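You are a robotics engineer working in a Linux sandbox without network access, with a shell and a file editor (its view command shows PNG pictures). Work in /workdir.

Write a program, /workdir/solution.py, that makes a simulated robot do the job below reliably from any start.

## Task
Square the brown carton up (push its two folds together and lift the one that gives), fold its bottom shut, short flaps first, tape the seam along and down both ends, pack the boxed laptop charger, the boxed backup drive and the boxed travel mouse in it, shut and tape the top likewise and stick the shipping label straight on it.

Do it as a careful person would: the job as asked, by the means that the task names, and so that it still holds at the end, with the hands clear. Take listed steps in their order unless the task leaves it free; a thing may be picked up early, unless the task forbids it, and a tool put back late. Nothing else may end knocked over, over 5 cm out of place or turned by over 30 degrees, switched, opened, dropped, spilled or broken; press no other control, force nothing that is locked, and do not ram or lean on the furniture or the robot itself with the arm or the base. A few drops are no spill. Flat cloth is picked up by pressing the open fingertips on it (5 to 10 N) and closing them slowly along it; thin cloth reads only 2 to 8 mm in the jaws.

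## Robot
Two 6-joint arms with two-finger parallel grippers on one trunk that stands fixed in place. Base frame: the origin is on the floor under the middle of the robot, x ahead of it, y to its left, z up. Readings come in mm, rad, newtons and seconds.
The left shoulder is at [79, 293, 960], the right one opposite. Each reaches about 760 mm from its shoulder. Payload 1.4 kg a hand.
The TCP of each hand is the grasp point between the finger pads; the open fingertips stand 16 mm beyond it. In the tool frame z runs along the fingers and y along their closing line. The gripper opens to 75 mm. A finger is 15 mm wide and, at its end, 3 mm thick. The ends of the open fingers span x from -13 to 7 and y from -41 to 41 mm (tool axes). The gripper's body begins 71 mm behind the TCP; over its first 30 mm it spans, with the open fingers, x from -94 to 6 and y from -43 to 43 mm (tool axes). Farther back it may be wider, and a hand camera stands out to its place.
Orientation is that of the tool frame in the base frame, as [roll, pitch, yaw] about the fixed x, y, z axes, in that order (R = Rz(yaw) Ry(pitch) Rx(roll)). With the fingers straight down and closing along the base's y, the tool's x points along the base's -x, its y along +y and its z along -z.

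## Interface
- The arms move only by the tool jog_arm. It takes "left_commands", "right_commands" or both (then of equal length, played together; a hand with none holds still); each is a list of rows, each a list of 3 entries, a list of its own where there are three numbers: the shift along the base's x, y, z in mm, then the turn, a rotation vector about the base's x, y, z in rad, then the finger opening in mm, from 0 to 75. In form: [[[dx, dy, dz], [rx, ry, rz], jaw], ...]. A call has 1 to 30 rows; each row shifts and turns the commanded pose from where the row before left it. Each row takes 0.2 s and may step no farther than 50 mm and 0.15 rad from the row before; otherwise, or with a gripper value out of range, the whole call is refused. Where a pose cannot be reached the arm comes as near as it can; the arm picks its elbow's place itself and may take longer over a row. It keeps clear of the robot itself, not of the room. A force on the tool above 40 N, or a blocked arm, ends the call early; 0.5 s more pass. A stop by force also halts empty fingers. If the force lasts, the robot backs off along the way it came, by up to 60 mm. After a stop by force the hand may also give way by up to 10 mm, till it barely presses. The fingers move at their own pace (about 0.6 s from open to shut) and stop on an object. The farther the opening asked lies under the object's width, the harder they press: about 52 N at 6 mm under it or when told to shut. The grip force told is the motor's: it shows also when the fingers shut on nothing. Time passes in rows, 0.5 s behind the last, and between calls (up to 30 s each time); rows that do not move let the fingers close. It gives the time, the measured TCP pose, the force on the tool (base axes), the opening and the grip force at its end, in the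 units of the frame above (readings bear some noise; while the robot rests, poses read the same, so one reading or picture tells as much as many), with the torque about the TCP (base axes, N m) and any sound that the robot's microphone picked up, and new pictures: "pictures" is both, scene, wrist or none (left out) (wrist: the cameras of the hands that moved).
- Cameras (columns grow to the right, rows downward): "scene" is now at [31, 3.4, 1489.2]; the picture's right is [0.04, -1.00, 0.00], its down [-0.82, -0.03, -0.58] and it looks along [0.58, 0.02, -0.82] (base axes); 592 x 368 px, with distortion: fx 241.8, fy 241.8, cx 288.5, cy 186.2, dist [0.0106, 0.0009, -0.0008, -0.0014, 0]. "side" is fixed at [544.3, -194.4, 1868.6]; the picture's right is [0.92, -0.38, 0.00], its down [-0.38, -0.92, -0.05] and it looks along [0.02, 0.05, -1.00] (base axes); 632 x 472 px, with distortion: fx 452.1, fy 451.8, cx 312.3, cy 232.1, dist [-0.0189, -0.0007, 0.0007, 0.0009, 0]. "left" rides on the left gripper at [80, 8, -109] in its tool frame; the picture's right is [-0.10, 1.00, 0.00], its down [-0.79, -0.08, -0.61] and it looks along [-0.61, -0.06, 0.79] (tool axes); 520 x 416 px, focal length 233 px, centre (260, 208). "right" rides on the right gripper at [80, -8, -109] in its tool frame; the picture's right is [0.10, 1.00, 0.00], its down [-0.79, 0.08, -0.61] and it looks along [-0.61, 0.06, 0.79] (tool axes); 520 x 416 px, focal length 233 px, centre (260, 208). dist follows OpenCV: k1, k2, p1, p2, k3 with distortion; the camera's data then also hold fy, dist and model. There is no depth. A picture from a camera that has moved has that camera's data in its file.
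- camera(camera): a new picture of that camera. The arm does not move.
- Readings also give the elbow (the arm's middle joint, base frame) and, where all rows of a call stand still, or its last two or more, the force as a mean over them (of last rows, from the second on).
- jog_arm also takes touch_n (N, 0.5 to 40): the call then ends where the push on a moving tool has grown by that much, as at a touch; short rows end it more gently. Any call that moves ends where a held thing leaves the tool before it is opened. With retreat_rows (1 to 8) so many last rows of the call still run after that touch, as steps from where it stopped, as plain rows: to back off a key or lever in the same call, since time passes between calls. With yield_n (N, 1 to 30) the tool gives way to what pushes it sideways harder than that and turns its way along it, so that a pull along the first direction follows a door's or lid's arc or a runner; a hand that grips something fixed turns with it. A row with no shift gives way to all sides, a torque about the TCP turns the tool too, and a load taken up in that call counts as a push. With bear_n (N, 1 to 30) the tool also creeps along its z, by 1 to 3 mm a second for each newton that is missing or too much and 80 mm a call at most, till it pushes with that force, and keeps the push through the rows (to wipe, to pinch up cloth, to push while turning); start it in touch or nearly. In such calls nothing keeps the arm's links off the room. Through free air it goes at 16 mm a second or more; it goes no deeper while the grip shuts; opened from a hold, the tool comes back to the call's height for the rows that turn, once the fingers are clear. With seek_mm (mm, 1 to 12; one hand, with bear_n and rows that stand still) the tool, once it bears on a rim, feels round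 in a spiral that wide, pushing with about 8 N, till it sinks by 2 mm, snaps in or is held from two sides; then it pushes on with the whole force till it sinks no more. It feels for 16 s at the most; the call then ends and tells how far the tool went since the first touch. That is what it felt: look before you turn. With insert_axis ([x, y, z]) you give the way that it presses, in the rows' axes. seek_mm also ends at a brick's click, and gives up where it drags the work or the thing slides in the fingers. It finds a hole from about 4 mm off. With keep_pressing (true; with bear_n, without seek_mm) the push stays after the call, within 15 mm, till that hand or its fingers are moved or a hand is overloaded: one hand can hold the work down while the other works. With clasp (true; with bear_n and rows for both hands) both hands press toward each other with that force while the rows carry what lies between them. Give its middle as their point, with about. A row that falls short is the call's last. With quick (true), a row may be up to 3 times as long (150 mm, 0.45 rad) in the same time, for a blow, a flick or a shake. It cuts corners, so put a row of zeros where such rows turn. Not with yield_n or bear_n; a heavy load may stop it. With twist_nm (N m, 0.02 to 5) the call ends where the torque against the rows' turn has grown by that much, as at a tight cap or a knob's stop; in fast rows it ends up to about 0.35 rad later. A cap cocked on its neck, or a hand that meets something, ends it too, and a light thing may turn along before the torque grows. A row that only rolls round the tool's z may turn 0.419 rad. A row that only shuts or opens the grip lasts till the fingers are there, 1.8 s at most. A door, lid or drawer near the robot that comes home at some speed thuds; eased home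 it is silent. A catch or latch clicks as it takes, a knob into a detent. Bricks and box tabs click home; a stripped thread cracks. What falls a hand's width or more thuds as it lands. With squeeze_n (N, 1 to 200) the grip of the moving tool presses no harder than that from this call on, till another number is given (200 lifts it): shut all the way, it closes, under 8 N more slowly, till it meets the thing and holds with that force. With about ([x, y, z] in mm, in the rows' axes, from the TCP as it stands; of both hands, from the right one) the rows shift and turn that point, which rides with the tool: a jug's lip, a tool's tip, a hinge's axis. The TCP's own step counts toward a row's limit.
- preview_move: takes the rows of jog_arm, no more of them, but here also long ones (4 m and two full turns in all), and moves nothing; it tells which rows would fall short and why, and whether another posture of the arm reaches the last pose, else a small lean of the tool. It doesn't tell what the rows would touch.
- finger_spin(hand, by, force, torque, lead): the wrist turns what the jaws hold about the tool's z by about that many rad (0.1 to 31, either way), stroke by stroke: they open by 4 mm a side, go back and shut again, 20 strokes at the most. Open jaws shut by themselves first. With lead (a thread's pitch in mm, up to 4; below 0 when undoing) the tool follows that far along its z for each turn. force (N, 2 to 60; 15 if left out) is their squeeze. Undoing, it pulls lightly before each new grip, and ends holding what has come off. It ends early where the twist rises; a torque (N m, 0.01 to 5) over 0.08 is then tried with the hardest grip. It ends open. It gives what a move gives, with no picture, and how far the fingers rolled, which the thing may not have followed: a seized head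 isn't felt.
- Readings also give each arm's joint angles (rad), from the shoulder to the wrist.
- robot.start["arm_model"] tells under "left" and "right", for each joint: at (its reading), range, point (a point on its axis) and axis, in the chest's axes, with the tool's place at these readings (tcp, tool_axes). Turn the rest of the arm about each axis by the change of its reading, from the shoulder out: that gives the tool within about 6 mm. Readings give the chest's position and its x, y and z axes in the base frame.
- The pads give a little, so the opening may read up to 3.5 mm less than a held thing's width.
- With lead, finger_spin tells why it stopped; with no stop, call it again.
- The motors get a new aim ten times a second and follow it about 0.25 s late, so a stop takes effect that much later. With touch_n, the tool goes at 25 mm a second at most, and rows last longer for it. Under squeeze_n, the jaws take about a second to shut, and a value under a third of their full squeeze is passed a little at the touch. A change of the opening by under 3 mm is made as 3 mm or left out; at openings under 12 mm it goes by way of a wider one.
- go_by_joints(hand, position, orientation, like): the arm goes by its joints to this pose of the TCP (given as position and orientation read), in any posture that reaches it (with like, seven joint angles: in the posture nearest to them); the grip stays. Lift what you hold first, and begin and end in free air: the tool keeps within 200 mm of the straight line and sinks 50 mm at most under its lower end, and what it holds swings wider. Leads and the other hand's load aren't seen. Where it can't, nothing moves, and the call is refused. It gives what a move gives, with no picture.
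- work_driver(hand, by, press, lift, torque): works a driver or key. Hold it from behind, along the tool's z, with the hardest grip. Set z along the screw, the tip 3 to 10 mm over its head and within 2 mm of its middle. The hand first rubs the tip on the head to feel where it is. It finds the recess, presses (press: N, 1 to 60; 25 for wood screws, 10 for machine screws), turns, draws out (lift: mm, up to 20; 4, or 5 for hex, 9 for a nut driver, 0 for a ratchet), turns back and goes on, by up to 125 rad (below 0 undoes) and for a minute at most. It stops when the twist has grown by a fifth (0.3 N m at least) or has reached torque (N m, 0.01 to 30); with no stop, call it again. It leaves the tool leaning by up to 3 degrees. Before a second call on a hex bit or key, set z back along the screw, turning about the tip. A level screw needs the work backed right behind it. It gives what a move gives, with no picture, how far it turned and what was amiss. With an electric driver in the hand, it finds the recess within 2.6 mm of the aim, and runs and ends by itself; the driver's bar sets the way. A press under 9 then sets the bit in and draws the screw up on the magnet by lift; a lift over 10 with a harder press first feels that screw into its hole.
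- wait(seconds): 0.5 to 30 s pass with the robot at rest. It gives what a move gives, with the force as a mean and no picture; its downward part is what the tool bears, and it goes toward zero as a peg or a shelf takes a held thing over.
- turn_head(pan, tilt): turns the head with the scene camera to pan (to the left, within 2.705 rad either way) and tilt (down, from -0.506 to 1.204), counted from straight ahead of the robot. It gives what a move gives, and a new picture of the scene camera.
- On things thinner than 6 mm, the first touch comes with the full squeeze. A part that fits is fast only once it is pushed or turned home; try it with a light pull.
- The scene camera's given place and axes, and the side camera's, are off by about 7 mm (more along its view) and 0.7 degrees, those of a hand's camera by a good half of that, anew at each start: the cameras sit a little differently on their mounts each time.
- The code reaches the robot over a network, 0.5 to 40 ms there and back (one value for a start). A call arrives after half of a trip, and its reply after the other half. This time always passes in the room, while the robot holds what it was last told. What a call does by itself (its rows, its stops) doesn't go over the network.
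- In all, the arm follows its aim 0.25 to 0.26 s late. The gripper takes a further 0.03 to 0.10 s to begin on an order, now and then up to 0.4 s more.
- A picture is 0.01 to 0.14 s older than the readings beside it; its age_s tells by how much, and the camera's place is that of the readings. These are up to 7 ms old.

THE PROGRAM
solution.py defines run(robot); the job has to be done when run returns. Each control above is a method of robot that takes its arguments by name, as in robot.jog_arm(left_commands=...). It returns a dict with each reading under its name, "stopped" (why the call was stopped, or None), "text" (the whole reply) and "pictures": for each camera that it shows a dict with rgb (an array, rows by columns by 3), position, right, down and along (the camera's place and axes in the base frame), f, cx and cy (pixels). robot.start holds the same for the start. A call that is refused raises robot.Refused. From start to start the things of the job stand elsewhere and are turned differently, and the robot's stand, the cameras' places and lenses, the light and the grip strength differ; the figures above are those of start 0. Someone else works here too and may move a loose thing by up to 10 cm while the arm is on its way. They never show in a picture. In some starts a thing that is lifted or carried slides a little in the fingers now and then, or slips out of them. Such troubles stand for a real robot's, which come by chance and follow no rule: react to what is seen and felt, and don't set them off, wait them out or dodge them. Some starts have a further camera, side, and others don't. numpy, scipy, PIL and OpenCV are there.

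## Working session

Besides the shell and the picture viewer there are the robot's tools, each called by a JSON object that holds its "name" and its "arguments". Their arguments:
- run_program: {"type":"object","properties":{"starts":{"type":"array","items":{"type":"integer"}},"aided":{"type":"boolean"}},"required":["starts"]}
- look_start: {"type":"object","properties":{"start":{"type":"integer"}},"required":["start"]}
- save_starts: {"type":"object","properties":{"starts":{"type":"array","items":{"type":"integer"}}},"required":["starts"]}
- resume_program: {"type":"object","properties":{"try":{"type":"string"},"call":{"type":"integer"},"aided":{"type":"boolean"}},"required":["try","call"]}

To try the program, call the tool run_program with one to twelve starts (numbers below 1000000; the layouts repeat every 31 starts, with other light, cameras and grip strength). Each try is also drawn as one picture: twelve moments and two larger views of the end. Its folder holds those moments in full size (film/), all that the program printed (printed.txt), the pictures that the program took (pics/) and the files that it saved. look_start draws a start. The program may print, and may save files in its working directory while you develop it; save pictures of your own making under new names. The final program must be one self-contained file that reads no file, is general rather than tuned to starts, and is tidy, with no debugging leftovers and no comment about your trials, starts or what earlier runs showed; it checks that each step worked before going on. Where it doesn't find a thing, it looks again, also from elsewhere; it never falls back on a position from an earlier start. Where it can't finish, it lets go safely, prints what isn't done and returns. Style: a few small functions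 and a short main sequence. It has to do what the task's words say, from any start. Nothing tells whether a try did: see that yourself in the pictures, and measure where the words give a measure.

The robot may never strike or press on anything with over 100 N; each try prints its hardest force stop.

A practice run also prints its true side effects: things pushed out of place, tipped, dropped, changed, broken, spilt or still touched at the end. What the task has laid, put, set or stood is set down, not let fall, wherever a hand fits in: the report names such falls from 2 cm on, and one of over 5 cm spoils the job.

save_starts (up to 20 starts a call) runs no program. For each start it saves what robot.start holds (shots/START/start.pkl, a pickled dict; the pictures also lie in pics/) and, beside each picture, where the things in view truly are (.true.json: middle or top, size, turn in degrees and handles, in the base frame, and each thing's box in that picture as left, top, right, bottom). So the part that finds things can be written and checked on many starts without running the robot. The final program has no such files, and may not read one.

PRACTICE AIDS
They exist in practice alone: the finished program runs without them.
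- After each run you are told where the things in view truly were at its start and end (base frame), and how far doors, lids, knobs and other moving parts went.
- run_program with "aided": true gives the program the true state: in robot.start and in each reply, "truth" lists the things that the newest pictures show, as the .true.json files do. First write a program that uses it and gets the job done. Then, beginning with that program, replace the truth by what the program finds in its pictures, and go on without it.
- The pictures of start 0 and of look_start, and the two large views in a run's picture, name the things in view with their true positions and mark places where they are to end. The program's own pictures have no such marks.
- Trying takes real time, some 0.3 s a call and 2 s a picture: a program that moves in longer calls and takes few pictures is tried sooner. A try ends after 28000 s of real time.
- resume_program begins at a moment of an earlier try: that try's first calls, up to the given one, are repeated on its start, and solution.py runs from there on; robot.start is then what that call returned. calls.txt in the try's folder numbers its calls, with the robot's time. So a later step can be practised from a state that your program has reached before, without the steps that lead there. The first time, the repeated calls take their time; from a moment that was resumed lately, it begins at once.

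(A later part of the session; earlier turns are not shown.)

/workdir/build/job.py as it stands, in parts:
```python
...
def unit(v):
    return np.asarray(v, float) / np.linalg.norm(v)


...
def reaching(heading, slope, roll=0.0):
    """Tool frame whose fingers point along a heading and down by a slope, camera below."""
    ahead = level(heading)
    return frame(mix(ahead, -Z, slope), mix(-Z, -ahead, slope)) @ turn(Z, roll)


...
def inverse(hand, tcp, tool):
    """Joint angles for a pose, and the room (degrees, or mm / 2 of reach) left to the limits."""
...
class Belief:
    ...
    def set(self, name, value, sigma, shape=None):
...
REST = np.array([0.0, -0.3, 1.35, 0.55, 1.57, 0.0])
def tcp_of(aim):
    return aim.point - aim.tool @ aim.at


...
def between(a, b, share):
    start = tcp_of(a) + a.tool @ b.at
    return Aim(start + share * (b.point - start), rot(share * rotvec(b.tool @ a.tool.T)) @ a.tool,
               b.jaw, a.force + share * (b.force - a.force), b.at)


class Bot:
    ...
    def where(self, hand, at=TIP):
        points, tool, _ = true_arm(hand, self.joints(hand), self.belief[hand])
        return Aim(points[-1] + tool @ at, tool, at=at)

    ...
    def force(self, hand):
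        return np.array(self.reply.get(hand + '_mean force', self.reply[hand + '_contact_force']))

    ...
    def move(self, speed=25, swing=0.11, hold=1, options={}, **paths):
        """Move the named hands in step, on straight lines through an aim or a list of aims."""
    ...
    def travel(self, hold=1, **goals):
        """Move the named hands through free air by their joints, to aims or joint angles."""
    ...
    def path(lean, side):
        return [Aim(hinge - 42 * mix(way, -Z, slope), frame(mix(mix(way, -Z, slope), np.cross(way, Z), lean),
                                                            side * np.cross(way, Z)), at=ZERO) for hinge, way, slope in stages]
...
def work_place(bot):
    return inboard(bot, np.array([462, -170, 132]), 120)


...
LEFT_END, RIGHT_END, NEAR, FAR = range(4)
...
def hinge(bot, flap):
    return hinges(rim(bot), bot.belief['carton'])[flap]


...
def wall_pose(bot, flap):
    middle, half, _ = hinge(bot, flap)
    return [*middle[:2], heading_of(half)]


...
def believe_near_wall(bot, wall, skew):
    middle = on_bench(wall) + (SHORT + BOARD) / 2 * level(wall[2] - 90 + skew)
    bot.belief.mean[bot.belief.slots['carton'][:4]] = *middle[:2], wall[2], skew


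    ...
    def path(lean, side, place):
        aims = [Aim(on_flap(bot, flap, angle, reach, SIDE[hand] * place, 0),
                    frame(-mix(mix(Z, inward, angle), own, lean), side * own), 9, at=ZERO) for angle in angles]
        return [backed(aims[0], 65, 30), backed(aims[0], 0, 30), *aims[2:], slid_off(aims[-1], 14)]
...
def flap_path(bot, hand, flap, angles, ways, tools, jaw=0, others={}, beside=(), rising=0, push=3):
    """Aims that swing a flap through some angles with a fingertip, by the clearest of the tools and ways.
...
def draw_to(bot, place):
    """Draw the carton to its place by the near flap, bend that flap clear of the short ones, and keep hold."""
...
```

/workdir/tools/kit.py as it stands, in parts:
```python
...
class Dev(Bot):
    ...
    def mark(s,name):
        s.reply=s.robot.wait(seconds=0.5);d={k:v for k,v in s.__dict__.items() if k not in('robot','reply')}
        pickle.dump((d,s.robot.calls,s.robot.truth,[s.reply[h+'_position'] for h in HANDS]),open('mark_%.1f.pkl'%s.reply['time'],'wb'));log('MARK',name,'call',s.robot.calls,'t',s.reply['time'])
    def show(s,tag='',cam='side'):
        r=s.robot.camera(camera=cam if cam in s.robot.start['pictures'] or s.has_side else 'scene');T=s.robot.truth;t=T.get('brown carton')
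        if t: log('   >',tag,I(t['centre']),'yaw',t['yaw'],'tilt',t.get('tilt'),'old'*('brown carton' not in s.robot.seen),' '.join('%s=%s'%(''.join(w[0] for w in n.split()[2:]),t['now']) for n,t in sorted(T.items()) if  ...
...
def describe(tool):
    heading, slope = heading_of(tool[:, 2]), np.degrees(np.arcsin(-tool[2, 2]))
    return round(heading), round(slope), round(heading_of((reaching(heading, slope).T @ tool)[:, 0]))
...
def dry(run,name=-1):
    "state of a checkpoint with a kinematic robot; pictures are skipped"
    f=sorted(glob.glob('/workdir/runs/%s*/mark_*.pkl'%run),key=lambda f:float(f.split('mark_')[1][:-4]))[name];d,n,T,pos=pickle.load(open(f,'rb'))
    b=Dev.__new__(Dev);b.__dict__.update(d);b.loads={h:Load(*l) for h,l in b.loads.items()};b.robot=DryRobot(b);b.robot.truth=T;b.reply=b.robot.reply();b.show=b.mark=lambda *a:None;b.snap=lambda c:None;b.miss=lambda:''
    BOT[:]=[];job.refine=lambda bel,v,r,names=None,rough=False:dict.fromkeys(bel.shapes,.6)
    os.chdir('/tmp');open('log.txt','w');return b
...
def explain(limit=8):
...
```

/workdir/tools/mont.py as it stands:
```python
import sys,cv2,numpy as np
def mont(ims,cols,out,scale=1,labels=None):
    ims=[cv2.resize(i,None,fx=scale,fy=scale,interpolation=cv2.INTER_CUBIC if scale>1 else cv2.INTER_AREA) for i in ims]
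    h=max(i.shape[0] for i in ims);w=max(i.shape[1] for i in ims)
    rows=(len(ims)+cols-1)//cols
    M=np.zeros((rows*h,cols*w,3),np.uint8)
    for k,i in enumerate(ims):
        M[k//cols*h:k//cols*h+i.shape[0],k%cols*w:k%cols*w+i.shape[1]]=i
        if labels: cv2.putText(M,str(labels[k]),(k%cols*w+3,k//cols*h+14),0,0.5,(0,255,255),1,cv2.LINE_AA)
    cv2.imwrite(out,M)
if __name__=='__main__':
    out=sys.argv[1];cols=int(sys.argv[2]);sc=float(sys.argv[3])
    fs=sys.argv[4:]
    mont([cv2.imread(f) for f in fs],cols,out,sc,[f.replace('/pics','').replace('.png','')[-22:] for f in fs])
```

View /tmp/m.png

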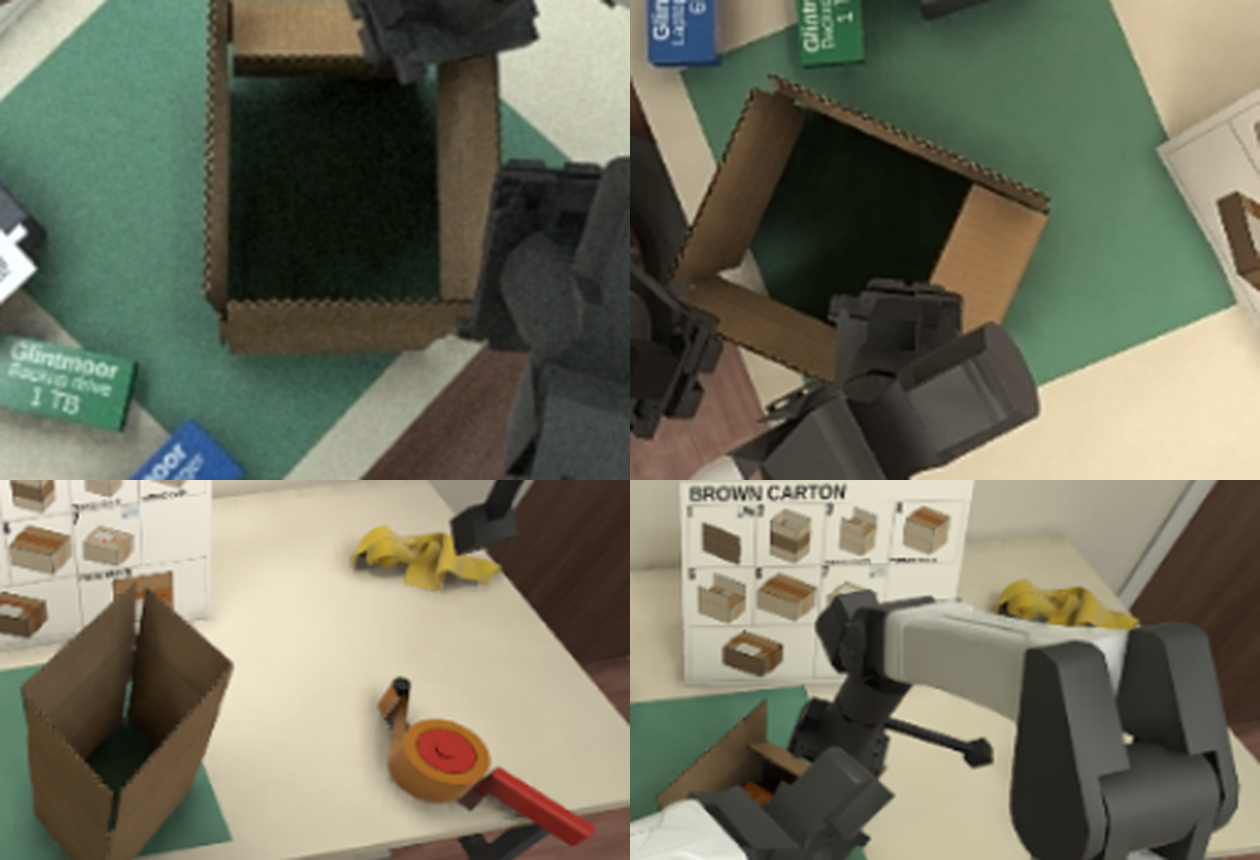

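```bash
cd /workdir && tools/sol <<'EOF'
bot=b
draw_to(bot, work_place(bot))
believe_near_wall(bot, wall_pose(bot, NEAR), 0)
b.show('drawn');b.mark('drawn')
heading = bot.belief['carton'][2]
swing, beside_near = (22, 45, 70, 90), [((62, 60, 55, 50), (-57, -57, -55, -50))]
aims = flap_path(bot, 'right', RIGHT_END, swing, beside_near,
                 [reaching(heading - off, slope, roll) for slope in (60, 55, 65, 50) for off in range(20, 111, 10)
                  for roll in range(-90, 91, 15)], rising=12)
go(bot, 'right', aims[0])
bot.move(10, right=aims[1:3]);b.show('at')
for a,c in zip(aims[2:],aims[3:]):
    for s in (.5,1):
        bot.move(10,right=between(a,c,s));b.show('step','right' if s<1 else 'side')
        w=b.where('right');m,h,i=hinge(b,RIGHT_END);log('     tip',I([(w.point-m)@i,(w.point-m)@unit(h),(w.point-m)[2]]),'L',I(b.where('left',ZERO).point-b.aims['left'].point),I(b.force('left')))
EOF
```

```text
(no output)
```

{"name": "resume_program", "arguments": {"try": "121_start17", "call": 144, "aided": true}}

```text
start 17: the program ran to its end; ended at 324 s after 34 calls; force stops 0; side effects: carton right bottom is still touched; carton front bottom is still touched; picture: runs/122_start17/film.png
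truly, at the start (base frame, mm): boxed laptop charger middle [420.0, 90.0, 757.0], turned -90.0 degrees; brown carton inside top [460.0, -198.0, 818.0], turned -72.0 degrees; boxed backup drive middle [534.0, 77.0, 752.0], turned -148.0 degrees; boxed travel mouse middle [430.0, 212.0, 758.0], turned -159.0 degrees; shipping label middle [651.0, 66.0, 815.0], turned -92.0 degrees; brown carton left bottom flap middle [412.0, -182.0, 748.0], turned to 0.0 degrees (shut 90.0, open 0.0); brown carton front bottom flap middle [418.0, -212.0, 742.0], turned to 0.0 degrees (shut 90.0, open 0.0); brown carton left wall middle [488.0, -157.0, 748.0], turned to 2.0 degrees (shut 90.0, open 0.0); brown carton back bottom flap middle [465.0, -354.0, 751.0], turned to 0.0 degrees (shut 90.0, open 0.0); brown carton back wall middle [545.0, -328.0, 751.0], turned to 178.0 degrees (shut 90.0, open 0.0); brown carton left top flap middle [564.0, -132.0, 748.0], turned to 0.0 degrees (shut 90.0, open 0.0); brown carton front top flap middle [577.0, -159.0, 742.0], turned to 0.0 degrees (shut 90.0, open 0.0); brown carton back top flap middle [624.0, -302.0, 751.0], turned to 0.0 degrees (shut 90.0, open 0.0)
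truly, at the end (base frame, mm): brown carton middle [406.0, -228.0, 861.0], turned -50.0 degrees; boxed laptop charger middle [420.0, 90.0, 757.0], turned -90.0 degrees; brown carton inside top [465.0, -179.0, 902.0], turned -50.0 degrees; boxed backup drive middle [534.0, 77.0, 752.0], turned -148.0 degrees; boxed travel mouse middle [430.0, 212.0, 758.0], turned -159.0 degrees; shipping label middle [651.0, 66.0, 815.0], turned -92.0 degrees; brown carton front bottom flap middle [402.0, -232.0, 945.0], turned to -7.7 degrees (shut 90.0, open 0.0); brown carton right bottom flap middle [513.0, -233.0, 909.0], turned to 82.0 degrees (shut 90.0, open 0.0); brown carton left bottom flap middle [398.0, -101.0, 942.0], turned to 0.3 degrees (shut 90.0, open 0.0); brown carton right wall middle [537.0, -263.0, 862.0], turned to 86.9 degrees (shut 90.0, open 0.0); brown carton left wall middle [398.0, -100.0, 862.0], turned to 86.9 degrees (shut 90.0, open 0.0); brown carton back bottom flap middle [531.0, -132.0, 947.0], turned to -6.8 degrees (shut 90.0, open 0.0); brown carton back wall middle [528.0, -135.0, 863.0], turned to 93.1 degrees (shut 90.0, open 0.0); brown carton front top flap middle [406.0, -228.0, 778.0], turned to -1.3 degrees (shut 90.0, open 0.0); brown carton right top flap middle [537.0, -262.0, 782.0], turned to -0.0 degrees (shut 90.0, open 0.0); brown carton back top flap middle [529.0, -134.0, 779.0], turned to 0.7 degrees (shut 90.0, open 0.0)
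truly, parts that move: brown carton left bottom flap turns from 90 (shut) to 0 (open) degrees: 0 at the start, 0 to 0.3 on the way, 0.3 at the end; brown carton front bottom flap turns from 90 (shut) to 0 (open) degrees: 0 at the start, -7.7 to 0.7 on the way, -7.7 at the end; brown carton left wall turns from 90 (shut) to 0 (open) degrees: 2 at the start, 2 to 135 on the way, 86.9 at the end; brown carton back bottom flap turns from 90 (shut) to 0 (open) degrees: 0 at the start, -25.1 to 1.8 on the way, -6.8 at the end; brown carton back wall turns from 90 (shut) to 0 (open) degrees: 178 at the start, 45 to 178 on the way, 93.1 at the end; brown carton left top flap turns from 90 (shut) to 0 (open) degrees: 0 at the start, 0 to 0 on the way, 0 at the end; brown carton front top flap turns from 90 (shut) to 0 (open) degrees: 0 at the start, -3.2 to 5.7 on the way, -1.3 at the end; brown carton back top flap turns from 90 (shut) to 0 (open) degrees: 0 at the start, 0 to 0.8 on the way, 0.7 at the end
```

```bash
cd /workdir && tools/seg 122_start17 "drawn" "zzz" 130; ls runs/122_start17/pics | grep png | tail -9 | tr '\n' ' '
```

```text
 > drawn [409 -227 862] yaw -49 tilt 89 bbf=-5.5 fbf=-7.3 ftf=-3.1 lw=76.7 
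MARK drawn call 159 t 308.0
 # ease right -3 (71, 60, 15)
go:897 314 r [513 -322 977] e [0 -1 3] [-1 0 0] F [-3 1 0] g0 !!-1
run:15 316 r [494 -302 963] e [-2 -1 -2] [0 1 0] F [3 -2 1] g0 
 > at [408 -228 862] yaw -49 tilt 89 bbf=-5.5 fbf=-6.7 ftf=-2.5 lw=76.7 rbf=2 
run:18 317 r [487 -292 963] e [0 -1 0] [0 0 0] F [3 -2 2] g0 
 > step [409 -228 862] yaw -48 tilt 89 bbf=-5.5 fbf=-6.7 ftf=-2.3 lw=88.1 rbf=8.7 
 tip [8 -57 60] L [-1 -1 0] [-1 1 3]
run:18 318 r [480 -284 961] e [1 -2 0] [0 0 0] F [4 -4 2] g0 
 > step [409 -227 862] yaw -48 tilt 89 bbf=-5.5 fbf=-6.8 ftf=-2.2 lw=94.8 rbf=16.1 
 tip [19 -57 58] L [0 -1 0] [-1 2 4]
run:18 319 r [474 -276 956] e [2 -2 2] [0 -1 1] F [1 -3 2] g0 
 > step [409 -227 862] yaw -48 tilt 89 bbf=-5.5 fbf=-6.9 ftf=-2.2 lw=94 rbf=27.4 
 tip [29 -57 53] L [0 -1 0] [-1 1 4]
run:18 320 r [468 -267 948] e [3 0 1] [0 0 0] F [3 -2 4] g0 
 > step [409 -227 862] yaw -48 tilt 89 bbf=-5.5 fbf=-6.9 ftf=-2.1 lw=91.6 rbf=41.7 
 tip [39 -55 45] L [-1 -1 0] [0 0 3]
run:18 321 r [462 -260 937] e [-1 2 1] [1 0 0] F [2 -1 5] g0 
 > step [408 -227 862] yaw -48 tilt 89 bbf=-5.5 fbf=-6.9 ftf=-1.9 lw=89.6 rbf=57.2 
 tip [48 -55 34] L [-1 -1 0] [0 0 3]
run:18 322 r [459 -256 926] e [-1 2 3] [0 0 0] F [1 -1 5] g0 
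 > step [408 -228 862] yaw -49 tilt 89 bbf=-5.5 fbf=-6.8 ftf=-1.7 lw=87.6 rbf=68.9 
 tip [53 -55 23] L [-1 -1 0] [0 -1 4]
run:18 323 r [459 -257 921] e [-4 0 6] [0 1 0] F [0 -1 10] g0 
 > step [407 -228 862] yaw -49 tilt 89 bbf=-6.2 fbf=-6.9 ftf=-1.6 lw=86.1 rbf=74.9 
 tip [53 -55 18] L [-1 -2 0] [1 -2 2]
run:18 324 r [458 -255 913] e [-6 1 8] [0 1 -1] F [0 1 14] g0 
 > step [406 -228 861] yaw -50 tilt 89 bbf=-6.8 fbf=-7.7 lw=86.9 rbf=82 
 tip [55 -54 10] L [-1 -1 0] [1 -2 3]
193_side.png 195_right.png 197_side.png 199_right.png 201_side.png 203_right.png 206_side.png 208_right.png 210_side.png 
```

```bash
cd /workdir && for r in runs/1{10,13,21}_*; do grep -A4 -E "ease right -?[0-9] \((6|7)[0-9], (55|60|65), " $r/log.txt | grep -E "ease|shut_shor.* r " | sed -E 's/ +/ /g; s/\[ /[/g; s/# ease right//; s/shut_shor:[0-9]+ [0-9]+ r \[[^]]*\]//' | paste - - | sed "s|^|$(basename $r | cut -c1-3,10-) |" ; done | cut -c1-80 | pr -2 -t -w 170; tools/sol <<'EOF'
bot=b
heading = bot.belief['carton'][2]
swing, beside_near = (22, 45, 70, 90), [((62, 60, 55, 50), (-57, -57, -55, -50))]
aims = flap_path(bot, 'right', RIGHT_END, swing, beside_near, [reaching(heading - 70, 60, 0)], rising=12)
go(bot, 'right', aims[0])
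bot.move(10, right=aims[1:3])
bot.move(10, right=aims[3:5]);b.show('45')
for a,c in zip(aims[4:],aims[5:]):
    for s in (.5,1):
        bot.move(10,right=between(a,c,s));b.show('step','right' if s<1 else 'left')
        w=b.where('right');m,h,i=hinge(b,RIGHT_END);log('     tip',I([(w.point-m)@i,(w.point-m)@unit(h),(w.point-m)[2]]),'L',I(b.where('left',ZERO).point-b.aims['left'].point),I(b.force('left')))
EOF
```

```text
1100   -4 (61, 60, 0)	 e [1 4 6] [0 0 0] F [0 0 14] g0			     11314   -2 (71, 60, 15)  e [-6 0 4] [0 1 0] F [0 -1 9] g0
1100  e [2 -2 1] [-1 0 -1] F [-1 0 -1] g0					     11325   -2 (71, 60, 15)  e [-9 -1 4] [1 1 0] F [1 0 12] g0
11010	-4 (72, 60, 15)	 e [-1 -1 4] [0 0 0] F [3 0 14] g0			     11325  e [-1 -6 0] [-1 0 -1] F [-2 1 -2] g0
11010  e [0 -3 -1] [-1 0 0] F [-2 0 0] g0					     11328   -3 (71, 60, 15)  e [-3 0 3] [0 0 0] F [2 0 16] g0
11011	-3 (71, 60, 15)	 e [-7 1 9] [1 1 -1] F [2 1 17] g0			     11328  e [1 -2 -2] [-1 0 -1] F [-2 1 -1] g0
11011  e [2 -3 0] [-1 0 0] F [-3 1 -2] g0	  2 (70, 65, 15)		     1133   -2 (71, 60, 15)   e [-6 2 8] [1 0 0] F [1 1 13] g0
11011  e [-7 1 4] [1 2 0] F [0 1 7] g0	 e [2 -2 0] [-1 0 -1] F [1 0 1] g0	     1133  e [0 -2 2] [-1 0 0] F [-3 0 -1] g0
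11019	-1 (71, 60, 15)	 e [-1 1 5] [1 0 0] F [2 1 10] g0			     1138   2 (70, 60, 30)    e [-7 -1 3] [1 2 0] F [-1 0 6] g0
11019  e [1 -3 1] [-1 -1 -1] F [-2 0 -1] g0					     1138  e [2 -4 1] [-1 0 -1] F [-2 0 -1] g0
1103   -3 (61, 60, 0)	 e [1 0 9] [0 -1 0] F [2 1 17] g0			     1210   -4 (61, 60, 0)    e [18 1 25] [1 -5 1] F [-2 0 36] g0
1103  e [1 -1 2] [0 -1 0] F [-2 0 0] g0						     1210  e [2 -5 0] [-1 0 -1] F [-2 -1 -1] g0
11030	-3 (71, 60, 15)	 e [-5 3 9] [1 1 -1] F [1 2 12] g0			     121100   -3 (61, 60, 15)	      e [-7 3 6] [0 1 0] F [-1 1 8] g0
11030  e [3 -2 1] [-1 0 0] F [-2 1 -1] g0	  -2 (71, 65, 30)		     121100  e [0 -1 1] [-1 0 -1] F [-4 0 -2] g0
11030  e [-14 1 1] [0 3 0] F [-2 0 4] g0	 e [0 -1 0] [-1 0 -1] F [-2 2 0] g0  121102   -2 (70, 60, 15)	      e [-5 1 4] [1 0 0] F [0 0 8] g0
1105   -3 (61, 60, 0)	 e [2 1 6] [0 -1 0] F [1 -1 17] g0			     121102  e [0 -1 -1] [-1 0 -1] F [-3 0 -1] g0      1 (72, 60, 30)
1105  e [3 0 0] [-1 0 0] F [-3 1 0] g0						     121102  e [-9 2 3] [0 1 0] F [-1 0 5] g0	      e [-1 -1 0] [-1 -1 -1] F [-2 1 -1]
1106   -3 (71, 60, 15)	 e [-5 1 3] [0 1 0] F [0 0 8] g0			     12114   -3 (71, 60, 15)  e [-4 2 7] [1 0 0] F [1 0 11] g0
1106   3 (70, 65, 15)	 e [-9 2 3] [1 2 0] F [-1 1 6] g0			     12114   0 (71, 60, 30)   e [-9 0 1] [0 2 0] F [-1 -1 4] g0
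1106  e [2 -2 1] [-1 0 -1] F [-1 2 0] g0					     12114  e [3 -1 -2] [0 0 0] F [-1 1 -1] g0
1109   -4 (62, 60, 0)	 e [-2 0 5] [0 0 0] F [1 -1 14] g0			     12117   -4 (61, 60, 0)   e [13 0 26] [0 -5 1] F [-2 0 37] g0
1109  e [3 0 3] [-1 -1 -1] F [-1 1 0] g0	  1 (61, 65, 0)			     12117  e [1 0 2] [-1 0 0] F [-2 0 -1] g0
1109  e [-8 2 3] [1 2 0] F [-2 1 5] g0	 e [1 -1 -2] [0 0 -1] F [0 0 -1] g0	     12125   -2 (70, 60, 15)  e [-4 1 6] [1 1 0] F [0 1 12] g0
1130   -1 (71, 60, 15)	 e [-4 3 4] [1 0 0] F [1 0 11] g0			     12125  e [3 -3 0] [-1 0 -1] F [-2 1 -1] g0	       1 (61, 65, 0)
1130  e [0 -3 -1] [-1 0 0] F [-2 0 -1] g0					     1213   -2 (60, 60, 15)   e [-6 0 4] [0 1 0] F [1 0 8] g0
11312	-3 (61, 60, 0)	 e [2 1 7] [1 -1 0] F [2 0 12] g0			     1213  e [1 1 2] [-1 0 -1] F [1 0 0] g0
11312  e [3 -4 1] [-1 0 0] F [-2 0 0] g0					     1215   -4 (61, 60, 0)    e [2 1 6] [1 -1 0] F [1 0 18] g0
11313	-1 (71, 55, 30)	 e [-2 2 7] [0 0 1] F [1 0 11] g0			     1215  e [3 -1 -2] [0 0 0] F [-2 0 0] g0	       2 (71, 65, 15)
11313  e [-3 0 1] [-1 0 -1] F [-2 2 -1] g0	  -1 (71, 60, 30)		     1215  e [-7 1 2] [1 1 0] F [1 1 6] g0    e [0 -3 -1] [-1 0 -1] F [1 0 0] g0
11313  e [-8 1 3] [0 1 1] F [-2 0 5] g0		 e [-2 2 1] [-1 0 0] F [-2 1 0] g0
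```

{"name": "resume_program", "arguments": {"try": "122_start17", "call": 159, "aided": true}}

```text
start 17: the program ran to its end; ended at 320 s after 12 calls; force stops 0; side effects: carton right bottom is still touched; carton front bottom is still touched; picture: runs/123_start17/film.png
truly, at the start (base frame, mm): boxed laptop charger middle [420.0, 90.0, 757.0], turned -90.0 degrees; brown carton inside top [460.0, -198.0, 818.0], turned -72.0 degrees; boxed backup drive middle [534.0, 77.0, 752.0], turned -148.0 degrees; boxed travel mouse middle [430.0, 212.0, 758.0], turned -159.0 degrees; shipping label middle [651.0, 66.0, 815.0], turned -92.0 degrees; brown carton left bottom flap middle [412.0, -182.0, 748.0], turned to 0.0 degrees (shut 90.0, open 0.0); brown carton front bottom flap middle [418.0, -212.0, 742.0], turned to 0.0 degrees (shut 90.0, open 0.0); brown carton left wall middle [488.0, -157.0, 748.0], turned to 2.0 degrees (shut 90.0, open 0.0); brown carton back bottom flap middle [465.0, -354.0, 751.0], turned to 0.0 degrees (shut 90.0, open 0.0); brown carton back wall middle [545.0, -328.0, 751.0], turned to 178.0 degrees (shut 90.0, open 0.0); brown carton left top flap middle [564.0, -132.0, 748.0], turned to 0.0 degrees (shut 90.0, open 0.0); brown carton front top flap middle [577.0, -159.0, 742.0], turned to 0.0 degrees (shut 90.0, open 0.0); brown carton back top flap middle [624.0, -302.0, 751.0], turned to 0.0 degrees (shut 90.0, open 0.0)
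truly, at the end (base frame, mm): brown carton middle [406.0, -229.0, 861.0], turned -49.0 degrees; boxed laptop charger middle [420.0, 90.0, 757.0], turned -90.0 degrees; brown carton inside top [464.0, -179.0, 901.0], turned -49.0 degrees; boxed backup drive middle [534.0, 77.0, 752.0], turned -148.0 degrees; boxed travel mouse middle [430.0, 212.0, 758.0], turned -159.0 degrees; shipping label middle [651.0, 66.0, 815.0], turned -92.0 degrees; brown carton right bottom flap middle [514.0, -233.0, 910.0], turned to 80.2 degrees (shut 90.0, open 0.0); brown carton front bottom flap middle [402.0, -232.0, 945.0], turned to -8.4 degrees (shut 90.0, open 0.0); brown carton left bottom flap middle [398.0, -101.0, 941.0], turned to 0.3 degrees (shut 90.0, open 0.0); brown carton right wall middle [537.0, -263.0, 862.0], turned to 86.5 degrees (shut 90.0, open 0.0); brown carton left wall middle [398.0, -101.0, 862.0], turned to 86.5 degrees (shut 90.0, open 0.0); brown carton back bottom flap middle [533.0, -132.0, 945.0], turned to -9.1 degrees (shut 90.0, open 0.0); brown carton back wall middle [528.0, -136.0, 862.0], turned to 93.5 degrees (shut 90.0, open 0.0); brown carton front top flap middle [406.0, -229.0, 778.0], turned to 0.1 degrees (shut 90.0, open 0.0); brown carton right top flap middle [537.0, -263.0, 782.0], turned to -0.0 degrees (shut 90.0, open 0.0); brown carton back top flap middle [528.0, -136.0, 778.0], turned to 0.7 degrees (shut 90.0, open 0.0)
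truly, parts that move: brown carton left bottom flap turns from 90 (shut) to 0 (open) degrees: 0 at the start, 0 to 0.3 on the way, 0.3 at the end; brown carton front bottom flap turns from 90 (shut) to 0 (open) degrees: 0 at the start, -8.4 to 0.7 on the way, -8.4 at the end; brown carton left wall turns from 90 (shut) to 0 (open) degrees: 2 at the start, 2 to 90.6 on the way, 86.5 at the end; brown carton back bottom flap turns from 90 (shut) to 0 (open) degrees: 0 at the start, -9.1 to 0 on the way, -9.1 at the end; brown carton back wall turns from 90 (shut) to 0 (open) degrees: 178 at the start, 89.4 to 178 on the way, 93.5 at the end; brown carton left top flap turns from 90 (shut) to 0 (open) degrees: 0 at the start, 0 to 0 on the way, 0 at the end; brown carton front top flap turns from 90 (shut) to 0 (open) degrees: 0 at the start, -3.2 to 1.2 on the way, 0.1 at the end; brown carton back top flap turns from 90 (shut) to 0 (open) degrees: 0 at the start, 0 to 0.8 on the way, 0.7 at the end
```

```bash
cd /workdir && tools/seg 123_start17 "ease" "zzz" 130; ls runs/123_start17/pics | grep png | tail -5 | tr '\n' ' '
```

```text
 # ease right -5 (61, 60, 0)
go:897 312 r [514 -321 979] e [1 0 5] [-1 -1 -1] F [-1 0 1] g0 
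run:10 314 r [495 -302 964] e [-1 -1 -1] [0 0 0] F [2 0 0] g0 
run:11 316 r [468 -266 948] e [2 1 1] [0 -1 1] F [4 -2 4] g0 
 > 45 [410 -226 862] yaw -48 tilt 90 bbf=-5.5 fbf=-7.5 ftf=-2.2 lw=90.6 rbf=41.9 
run:14 317 r [465 -261 940] e [2 1 5] [0 -1 1] F [1 -1 7] g0 
 > step [409 -227 862] yaw -48 tilt 90 bbf=-5.5 fbf=-7.5 ftf=-1.9 lw=87.9 rbf=51.7 
 tip [46 -53 37] L [-1 -1 0] [-1 0 4]
run:14 318 r [461 -256 930] e [1 2 6] [1 -1 1] F [1 0 7] g0 
 > step [407 -228 862] yaw -49 tilt 89 bbf=-6.2 fbf=-7.3 lw=84.7 rbf=64.9 
 tip [52 -53 27] L [-1 -2 0] [2 -1 4]
run:14 319 r [461 -256 924] e [-1 1 10] [0 0 0] F [1 0 16] g0 
 > step [406 -228 861] yaw -49 tilt 90 bbf=-8.7 fbf=-8 lw=84.7 rbf=69.7 
 tip [52 -53 21] L [-1 -2 0] [1 -2 2]
run:14 320 r [463 -255 915] e [-2 1 10] [0 0 -1] F [2 1 15] g0 
 > step [406 -229 861] yaw -49 tilt 90 bbf=-9.1 fbf=-8.4 lw=86.5 rbf=80.2 
 tip [52 -51 12] L [-1 -2 0] [0 -2 2]
197_side.png 199_right.png 201_left.png 203_right.png 205_left.png 
```

```bash
cd /workdir && cat > tools/g11.py <<'EOF'
import sys; sys.path.insert(0,'/workdir/tools')
from kit import *
explain(9)
for rm in (167,94.5):
  for places,rising in eval(sys.argv[1]):
    b=dry('108_start2',2);b.belief.set('carton',[462,-170,132,0,0,0,0,-5],[1]*8,partial(box_shape,rm));b.travel(left=REST,right=REST)
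    old=job.choose;job.choose=lambda *a,**k:_c(*a,**k)
    _c=old.__closure__[1].cell_contents if callable(old.__closure__[1].cell_contents) else old.__closure__[0].cell_contents
    draw_to(b,np.array([462,-170,132]));job.choose=old
    print(rm,places,rising,end='')
    flap_path(b,'right',RIGHT_END,(22,45,70,90),[((62,60,55,50),places)],[reaching(132-off,slope,roll) for slope in (60,55,65,50,45) for off in range(20,111,10) for roll in range(-90,91,15)],rising=rising)
EOF
python3 tools/g11.py "[((-57,-57,-55,-50),12),((-55,-52,-44,-36),12),((-55,-52,-44,-36),22),((-52,-48,-40,-30),12),((-52,-48,-40,-30),22)]" 2>&1 | cut -c1-260
```

```text
167 (-57, -57, -55, -50) 12   flap_path right (72, 72, 15) ['0:0 room[ -9  43  44  88  60 -64]', '2:5 [  3   9 -12]~w-3', '3:5 [  3   9 -12]~w-3', '4:1 [  3  13 -27]~w-3', '5:-1 [  3  18 -41]~w-3', '6:-2 [  3  20 -56]~w-3']
167 (-55, -52, -44, -36) 12   flap_path right (72, 62, 30) ['0:3 room[-13  45  44  86  50 -53]', '2:5 [3 4 3]~w-5t', '3:4 [  3 -13 -27]~w-3', '4:1 [  3 -18 -41]~w-3', '5:1 [  3   4 -56]~w-3', '6:1 [ -4   0 -81]~w-3']
167 (-55, -52, -44, -36) 22   flap_path right (62, 67, 15) ['2:1 [3 4 3]~w-5t', '3:2 [  3 -13 -27]~w-3', '4:1 [  3  13 -27]~w-3', '5:2 [  3  20 -56]~w-3', '6:3 [  5  42 -72]~w-3']
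167 (-52, -48, -40, -30) 12   flap_path right (72, 62, 30) ['0:3 room[-12  45  43  87  50 -53]', '2:5 [3 4 3]~w-5t', '3:4 [  3 -13 -27]~w-3', '4:2 [  3 -18 -41]~w-3', '5:5 [  3  20 -56]~w-3', '6:3 arm10~otherarm1']
167 (-52, -48, -40, -30) 22   flap_path right (62, 67, 15) ['2:1 [3 4 3]~w-5t', '3:2 [  3 -13 -27]~w-3', '4:3 [  3 -18 -41]~w-3', '5:6 [  3  20 -56]~w-3', '6:1 arm9~otherarm1']
94.5 (-57, -57, -55, -50) 12   flap_path right (82, 72, 30) ['2:7 [  3   9 -12]~w-3', '3:7 [  3   9 -12]~w-3', '4:3 [  3  13 -27]~w-3', '5:2 [  3  18 -41]~w-3', '6:1 [  3  20 -71]~w-3']
94.5 (-55, -52, -44, -36) 12   flap_path right (72, 67, 30) ['2:2 [3 4 3]~w-5t', '3:4 [  3 -13 -27]~w-3', '4:4 [  3 -18 -41]~w-3', '5:6 [  3  20 -56]~w-3', '6:5 [ -4 -33 -93]~w-3']
94.5 (-55, -52, -44, -36) 22   flap_path right (72, 67, 30) ['2:6 [  3   9 -12]~w-3', '3:4 [  3  -3 -27]~w-3', '4:2 [  3 -18 -41]~w-3', '5:6 [  3  20 -56]~w-3', '6:5 [ -4 -33 -93]~w-3']
94.5 (-52, -48, -40, -30) 12   flap_path right (72, 67, 15) ['2:8 [  3   9 -12]~w-3', '3:6 [  3  -3 -27]~w-3', '4:6 [  3  13 -27]~w-3', '5:5 [  3  20 -56]~w-3', '6:4 [  5  42 -72]~w-3']
94.5 (-52, -48, -40, -30) 22   flap_path right (72, 67, 15) ['2:8 [  3   9 -12]~w-3', '3:3 [  3  -3 -27]~w-3', '4:4 [  3  13 -27]~w-3', '5:5 [  3  20 -56]~w-3', '6:4 [  5  42 -72]~w-3']
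```

```bash
cd /workdir && cat > tools/g11.py <<'EOF'
import sys; sys.path.insert(0,'/workdir/tools')
from kit import *
plain=job.choose;explain(12);loud=job.choose
for rm in (167,94.5):
  for place,places,rising in eval(sys.argv[1]):
    b=dry('108_start2',2);b.belief.set('carton',[462,-170,132,0,0,0,0,-5],[1]*8,partial(box_shape,rm));b.travel(left=REST,right=REST)
    job.choose=plain;draw_to(b,np.array(place));job.choose=loud;a=b.aims['left']
    print(rm,place,places,rising,'L room %.0f'%inverse('left',tcp_of(a),a.tool)[1],describe(a.tool),end='')
    flap_path(b,'right',RIGHT_END,(22,45,70,90),[((62,60,55,50),places)],[reaching(place[2]-off,slope,roll) for slope in (60,50,70,40) for off in range(0,91,10) for roll in range(-90,91,15)],rising=rising)
EOF
python3 tools/g11.py "[((462,-170,h),p,12) for h in (115,100,85) for p in [(-55,-52,-48,-42)]]+[((462,-130,100),(-55,-52,-48,-42),12),((462,-170,100),(-55,-52,-48,-42),0)]" 2>&1 | sed 's/flap_path right//' | cut -c1-250
```

```text
167 (462, -170, 115) (-55, -52, -48, -42) 12 L room 41 (-56, 49, 12)    (65, 82, 15) ['2:10 [  3   9 -12]~w-3', '3:11 [  3   9 -12]~w-3', '4:11 [  3  13 -27]~w-3', '5:11 [  3  20 -56]~w-3', '6:7 [  5  42 -72]~w-3']
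167 (462, -170, 100) (-55, -52, -48, -42) 12 L room 46 (-71, 49, 12)    (70, 82, 45) []
167 (462, -170, 85) (-55, -52, -48, -42) 12 L room 40 (-86, 49, 12)    (75, 72, 75) []
167 (462, -130, 100) (-55, -52, -48, -42) 12 L room 56 (-71, 49, 12)    (80, 72, 60) []
167 (462, -170, 100) (-55, -52, -48, -42) 0 L room 46 (-71, 49, 12)    (70, 70, 45) ['5:9 [  3  20 -56]~w-3', '6:10 [ -4  33 -81]~w-3']
94.5 (462, -170, 115) (-55, -52, -48, -42) 12 L room 57 (-56, 49, 12)    (85, 82, 45) []
94.5 (462, -170, 100) (-55, -52, -48, -42) 12 L room 62 (-71, 49, 12)    (90, 72, 75) []
94.5 (462, -170, 85) (-55, -52, -48, -42) 12 L room 56 (-86, 49, 12)    (85, 72, 90) []
94.5 (462, -130, 100) (-55, -52, -48, -42) 12 L room 71 (-71, 49, 12)    (90, 72, 75) []
94.5 (462, -170, 100) (-55, -52, -48, -42) 0 L room 62 (-71, 49, 12)    (90, 60, 75) []
```

```bash
cd /workdir/runs/121_start17/pics && python3 /workdir/tools/mont.py /tmp/m.png 3 0.8 191_side.png 196_right.png 202_scene.png 203_left.png 204_right.png 210_side.png
```

```text
(no output)
```

View /tmp/m.png

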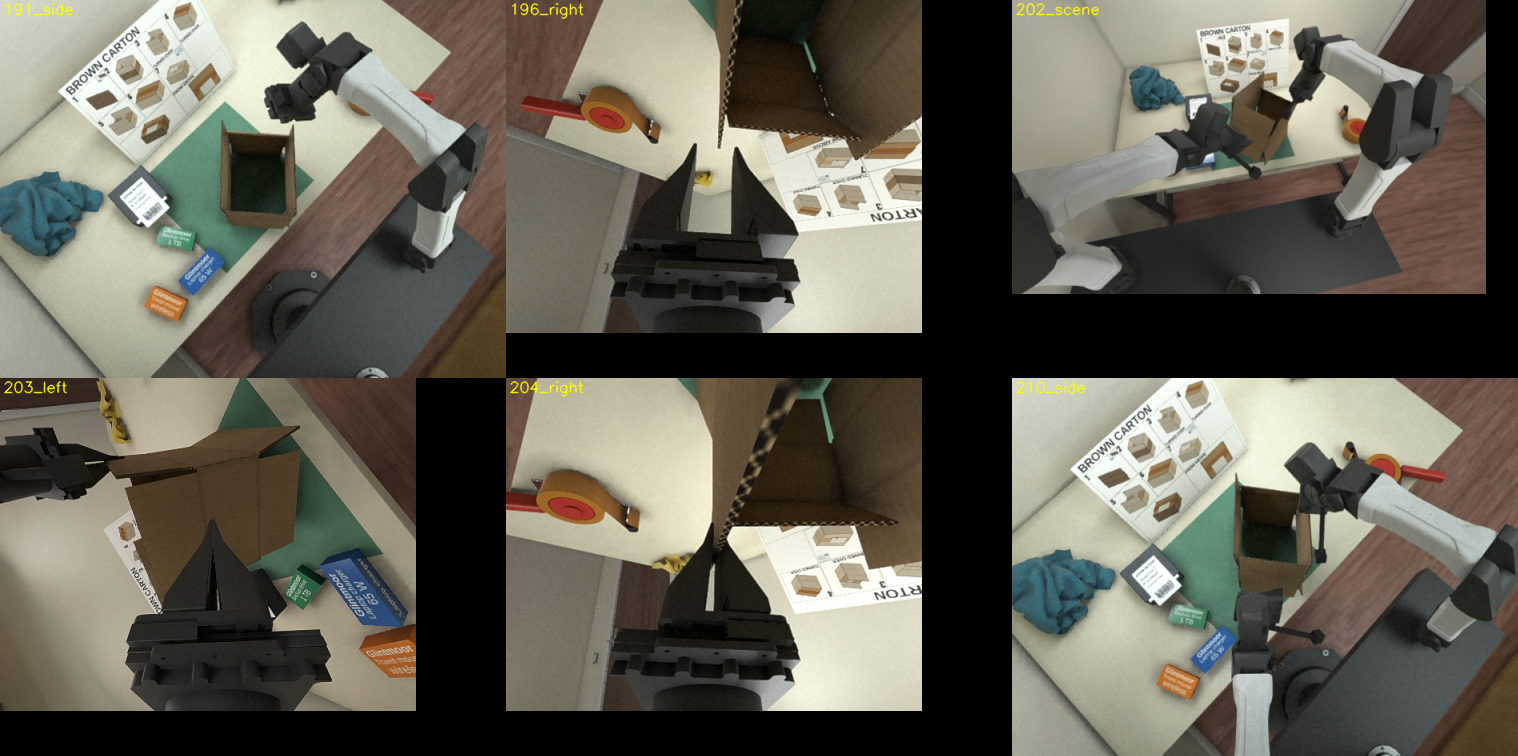

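```bash
cd /workdir && tools/seg 121_start14 "MARK 8" "FAILED" 170; grep -h "robot's body\|meet" runs/*/log.txt | grep TROUBLE | sed -E 's/.*(left|right) hand out of reach, approached as far as the arm can://' | cut -c1-170 | tail -6; grep -h -A1 "MARK [38]" runs/1{10,13,16,21}_*/log.txt | grep "ease left" | awk '{print $4,$5,$6,$7}' | sort | uniq -c | sort -k1nr | head -12 | pr -3 -t
```

```text
MARK 8 fold the short top flaps call 688 t 1181.5
 # ease left 2 (-50, 10, -6)
go:897 1185 l [425 -3 902] e [0 2 -1] [0 1 1] F [0 0 1] g30 
 # fit glance carton 0.36 [459.9 -172. 131.2 -0. 88.4 91.6 -3.5 -5.7] ERR along -5.9 across -4.7 yaw 0.0
pinch_fla:1467 1188 l [465 -54 896] e [-1 0 4] [-1 0 0] F [-1 1 0] g30 
pinch_fla:1468 1190 l [466 -53 896] e [0 1 4] [-1 0 0] F [-2 1 2] g3 
pinch_fla:1470 1190 l [466 -54 897] e [0 0 5] [-1 0 0] F [-3 4 5] g3 
crease_fa:1604 1193 l [432 -84 885] e [-2 -2 6] [-2 1 0] F [-3 3 5] g3 
withdraw:1484 1194 r [476 -209 839] e [-2 -3 -6] [0 1 0] F [1 0 -1] g75 
withdraw:1485 1196 r [443 -191 908] e [3 -1 -4] [0 0 -1] F [0 0 -1] g75 
go:897 1200 r [440 -299 1332] e [1 1 -6] [0 1 1] F [-1 0 0] g75 
 TROUBLE a pose is out of reach ["left hand out of reach, approached as far as the arm can: row 6 (row 6: the arm would meet the robot's body; short by 9 mm and 0.07 rad)
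FAILED Trouble('a pose is out of reach') [('steps', 139), ('shut_long_flaps', 1647), ('crease_far_flap', 1607), ('move', 677), ('play', 27), ('play', 743)]
 row 1 (row 1: the arm would meet the other arm; short by 3.0 mm and 0.017 rad)'] [array([ 450, -242,  907])]
 row 2 (row 2: the arm would meet the other arm; short by 4.0 mm and 0.0 rad)'] [array([ 334, -171,  980])]
 row 2 (row 2: the arm would meet the other arm; short by 10.0 mm and 0.052 rad)'] [array([ 190, -109,  864])]
 row 2 (row 2: the arm would meet the other arm; short by 6.0 mm and 0.017 rad)'] [array([ 378,  -12, 1021])]
 row 3 (row 3: the arm would meet the robot's body; short by 17.0 mm and 0.035 rad)"] [array([397, -78, 853])]
 row 6 (row 6: the arm would meet the robot's body; short by 9.0 mm and 0.07 rad)"] [array([ 428, -109,  853])]
      3 0 (-51, 10, -8)       2 4 (-50, 10, -6)       1 -1 (-53, 20, -8
      2 0 (-50, 10, -8)       1 -1 (-50, 10, -1       1 -2 (-54, 20, -9
      2 0 (-50, 10, -9)       1 -1 (-50, 10, -7       1 -3 (-52, 20, -8
      2 2 (-51, 10, -6)       1 -1 (-50, 10, -8       1 -4 (-54, 20, -5
```

```bash
cd /workdir && tools/seg 121_start3 "pressed" "FAILED" 130 | tail -32; tools/seg 121_start100 "MARK 6" "FAILED" 130 | grep -E "confirm|find|RETRY|spot|put" 
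```

```text
 # pressed [-3.1 1.8 0.9]
 > done 4 [406 -221 861] yaw -50 tilt 90 bbf=90.3 fbf=90.3 lbf=90 lw=89.8 rbf=90 
MARK 4 fold the long bottom flaps call 275 t 493.9
go:897 500 r [344 -684 853] e [-4 4 -1] [-1 0 0] F [-1 3 1] g60 
 # confirm gun 0.68 [423.8 -610.1 31.7] [420. -610. 30.]
 # fit confirm gun 0.74 [422.9 -610.2 31.1] 
take_gun:1114 502 r [341 -682 807] e [-4 6 -2] [0 1 0] F [0 -1 0] g60 
take_gun:1115 505 r [343 -684 769] e [-3 4 0] [0 0 0] F [-1 0 0] g60 
take_gun:1116 506 r [343 -684 768] e [-3 4 -1] [0 0 0] F [0 -1 2] g22 
take_gun:1121 508 r [345 -684 807] e [-1 4 -7] [0 0 0] F [0 0 -5] g22 
tape_seam:1754 509 r [346 -689 884] e [0 -2 -5] [0 0 0] F [0 0 -6] g22 
tape_seam:1757 516 r [575 -535 1145] e [1 0 1] [0 0 -1] F [-2 2 -5] g22 !!0
tape_seam:1758 517 r [577 -316 939] e [-10 3 -9] [0 0 0] F [1 0 -3] g22 !!-6
tape_seam:1759 520 r [542 -272 854] e [-4 0 -8] [0 1 0] F [3 -2 -3] g22 
bear_down:1747 522 l [423 -138 905] e [-8 0 -4] [1 1 -1] F [0 -1 32] g43 
 # -126.5 -47 miss [2 -2 -7] [0 0 0] [0 0 0] [-3 2 -4]
 # -126.5 -47 miss [-4 3 1] [-1 1 4] [0 0 0] [1 -1 -5]
 # -126.5 -47 miss [3 0 -3] [2 0 3] [0 0 0] [-3 3 -3]
 # -120.5 -47 miss [-2 2 0] [0 0 5] [0 0 0] [-3 0 -6]
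 # -120.5 -47 miss [2 1 3] [0 -1 5] [-1 0 0] [-9 2 -4]
 # -120.5 -37.25 miss [2 -1 -4] [0 -2 3] [0 0 0] [-7 0 -6]
 # -120.5 -27.5 miss [1 0 0] [0 -2 6] [1 0 0] [-5 -1 -6]
 # -120.5 -17.75 miss [0 1 3] [0 -2 6] [2 0 0] [-5 0 -6]
 # -120.5 -8 miss [62 -9 27] [0 -2 4] [2 0 0] [2 0 -4]
FAILED Trouble('the roller has left its track') [('steps', 139), ('tape_seam', 1762), ('lay', 1714), ('to', 1708)]
 # confirm charger 0.82 [347.3 92.5 100.9] [345. 90. 102.]
 # fit confirm charger 0.75 [348. 92.2 100.6] 
 # spot (340, 60, 90) 16.328220757487884
put_item:1916 709 l [338 60 852] e [-2 0 0] [-1 0 1] F [-1 2 -2] g54 
put_item:1918 715 l [338 61 777] e [-4 0 1] [0 0 0] F [0 0 -2] g54 
 > put charger [516 -113 787] yaw -46 tilt 90 bbf=90.2 fbf=90.2 ftf=-6 lbf=89.8 lw=89.9 rbf=89.8 
put_item:1922 716 l [339 61 777] e [-3 1 1] [0 0 0] F [0 0 0] g60 
put_item:1924 718 l [338 63 848] e [-2 3 -4] [0 0 0] F [-1 1 -1] g60 
 # confirm charger 0.9 [340. 60. 90.] [340. 60. 90.]
 # fit confirm charger 0.78 [340. 58.8 90.4] 
put_item:1916 750 r [446 -187 851] e [3 2 1] [1 -1 0] F [-2 -2 -3] g54 
put_item:1918 754 r [442 -189 792] e [1 3 2] [0 0 0] F [0 0 -2] g54 
 > put charger [516 -113 787] yaw -46 tilt 90 bbf=90.1 fbf=90.1 ftf=-6.3 lbf=89.8 lw=89.9 rbf=89.8 
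put_item:1922 756 r [442 -189 792] e [1 3 2] [0 0 0] F [-2 -1 0] g60 
put_item:1924 759 r [461 -170 977] e [-1 1 -3] [-1 1 -1] F [2 0 1] g60 
 # confirm drive 0.76 [454.4 84.9 89.1] [455. 85. 90.]
 # fit confirm drive 0.52 [454.3 84.8 88.8] 
 # spot (360, 40, 240) 18
put_item:1916 786 l [359 41 840] e [-1 1 -2] [1 0 0] F [2 -1 -1] g54 
put_item:1918 792 l [358 39 766] e [-3 1 2] [0 0 0] F [0 0 2] g51 
 > put drive [516 -113 787] yaw -46 tilt 90 bbf=90.1 fbf=90.1 ftf=-6.5 lbf=89.8 lw=89.9 rbf=89.8 
put_item:1922 793 l [359 38 766] e [-3 0 2] [0 0 0] F [0 0 1] g57 
put_item:1924 795 l [358 41 839] e [-2 1 -3] [0 0 0] F [0 0 -1] g57 
 # confirm drive 0.58 [360. 40. 240.] [385. 75. 60.]
 # RETRY drive the drive has been moved
 # find drive [360. 35. 54.] 0.59
 # confirm drive 0.52 [362.9 41. 60.6] [390. 75. 60.]
 # RETRY drive the drive has been moved
 # find drive [360. 35. 54.] 0.59
 # confirm drive 0.59 [362.8 41.2 60.4] [385. 70. 60.]
 # RETRY drive the drive has been moved
 # find drive [360. 35. 60.] 0.6
 # confirm drive 0.53 [363.1 41.3 60.9] [390. 75. 60.]
```

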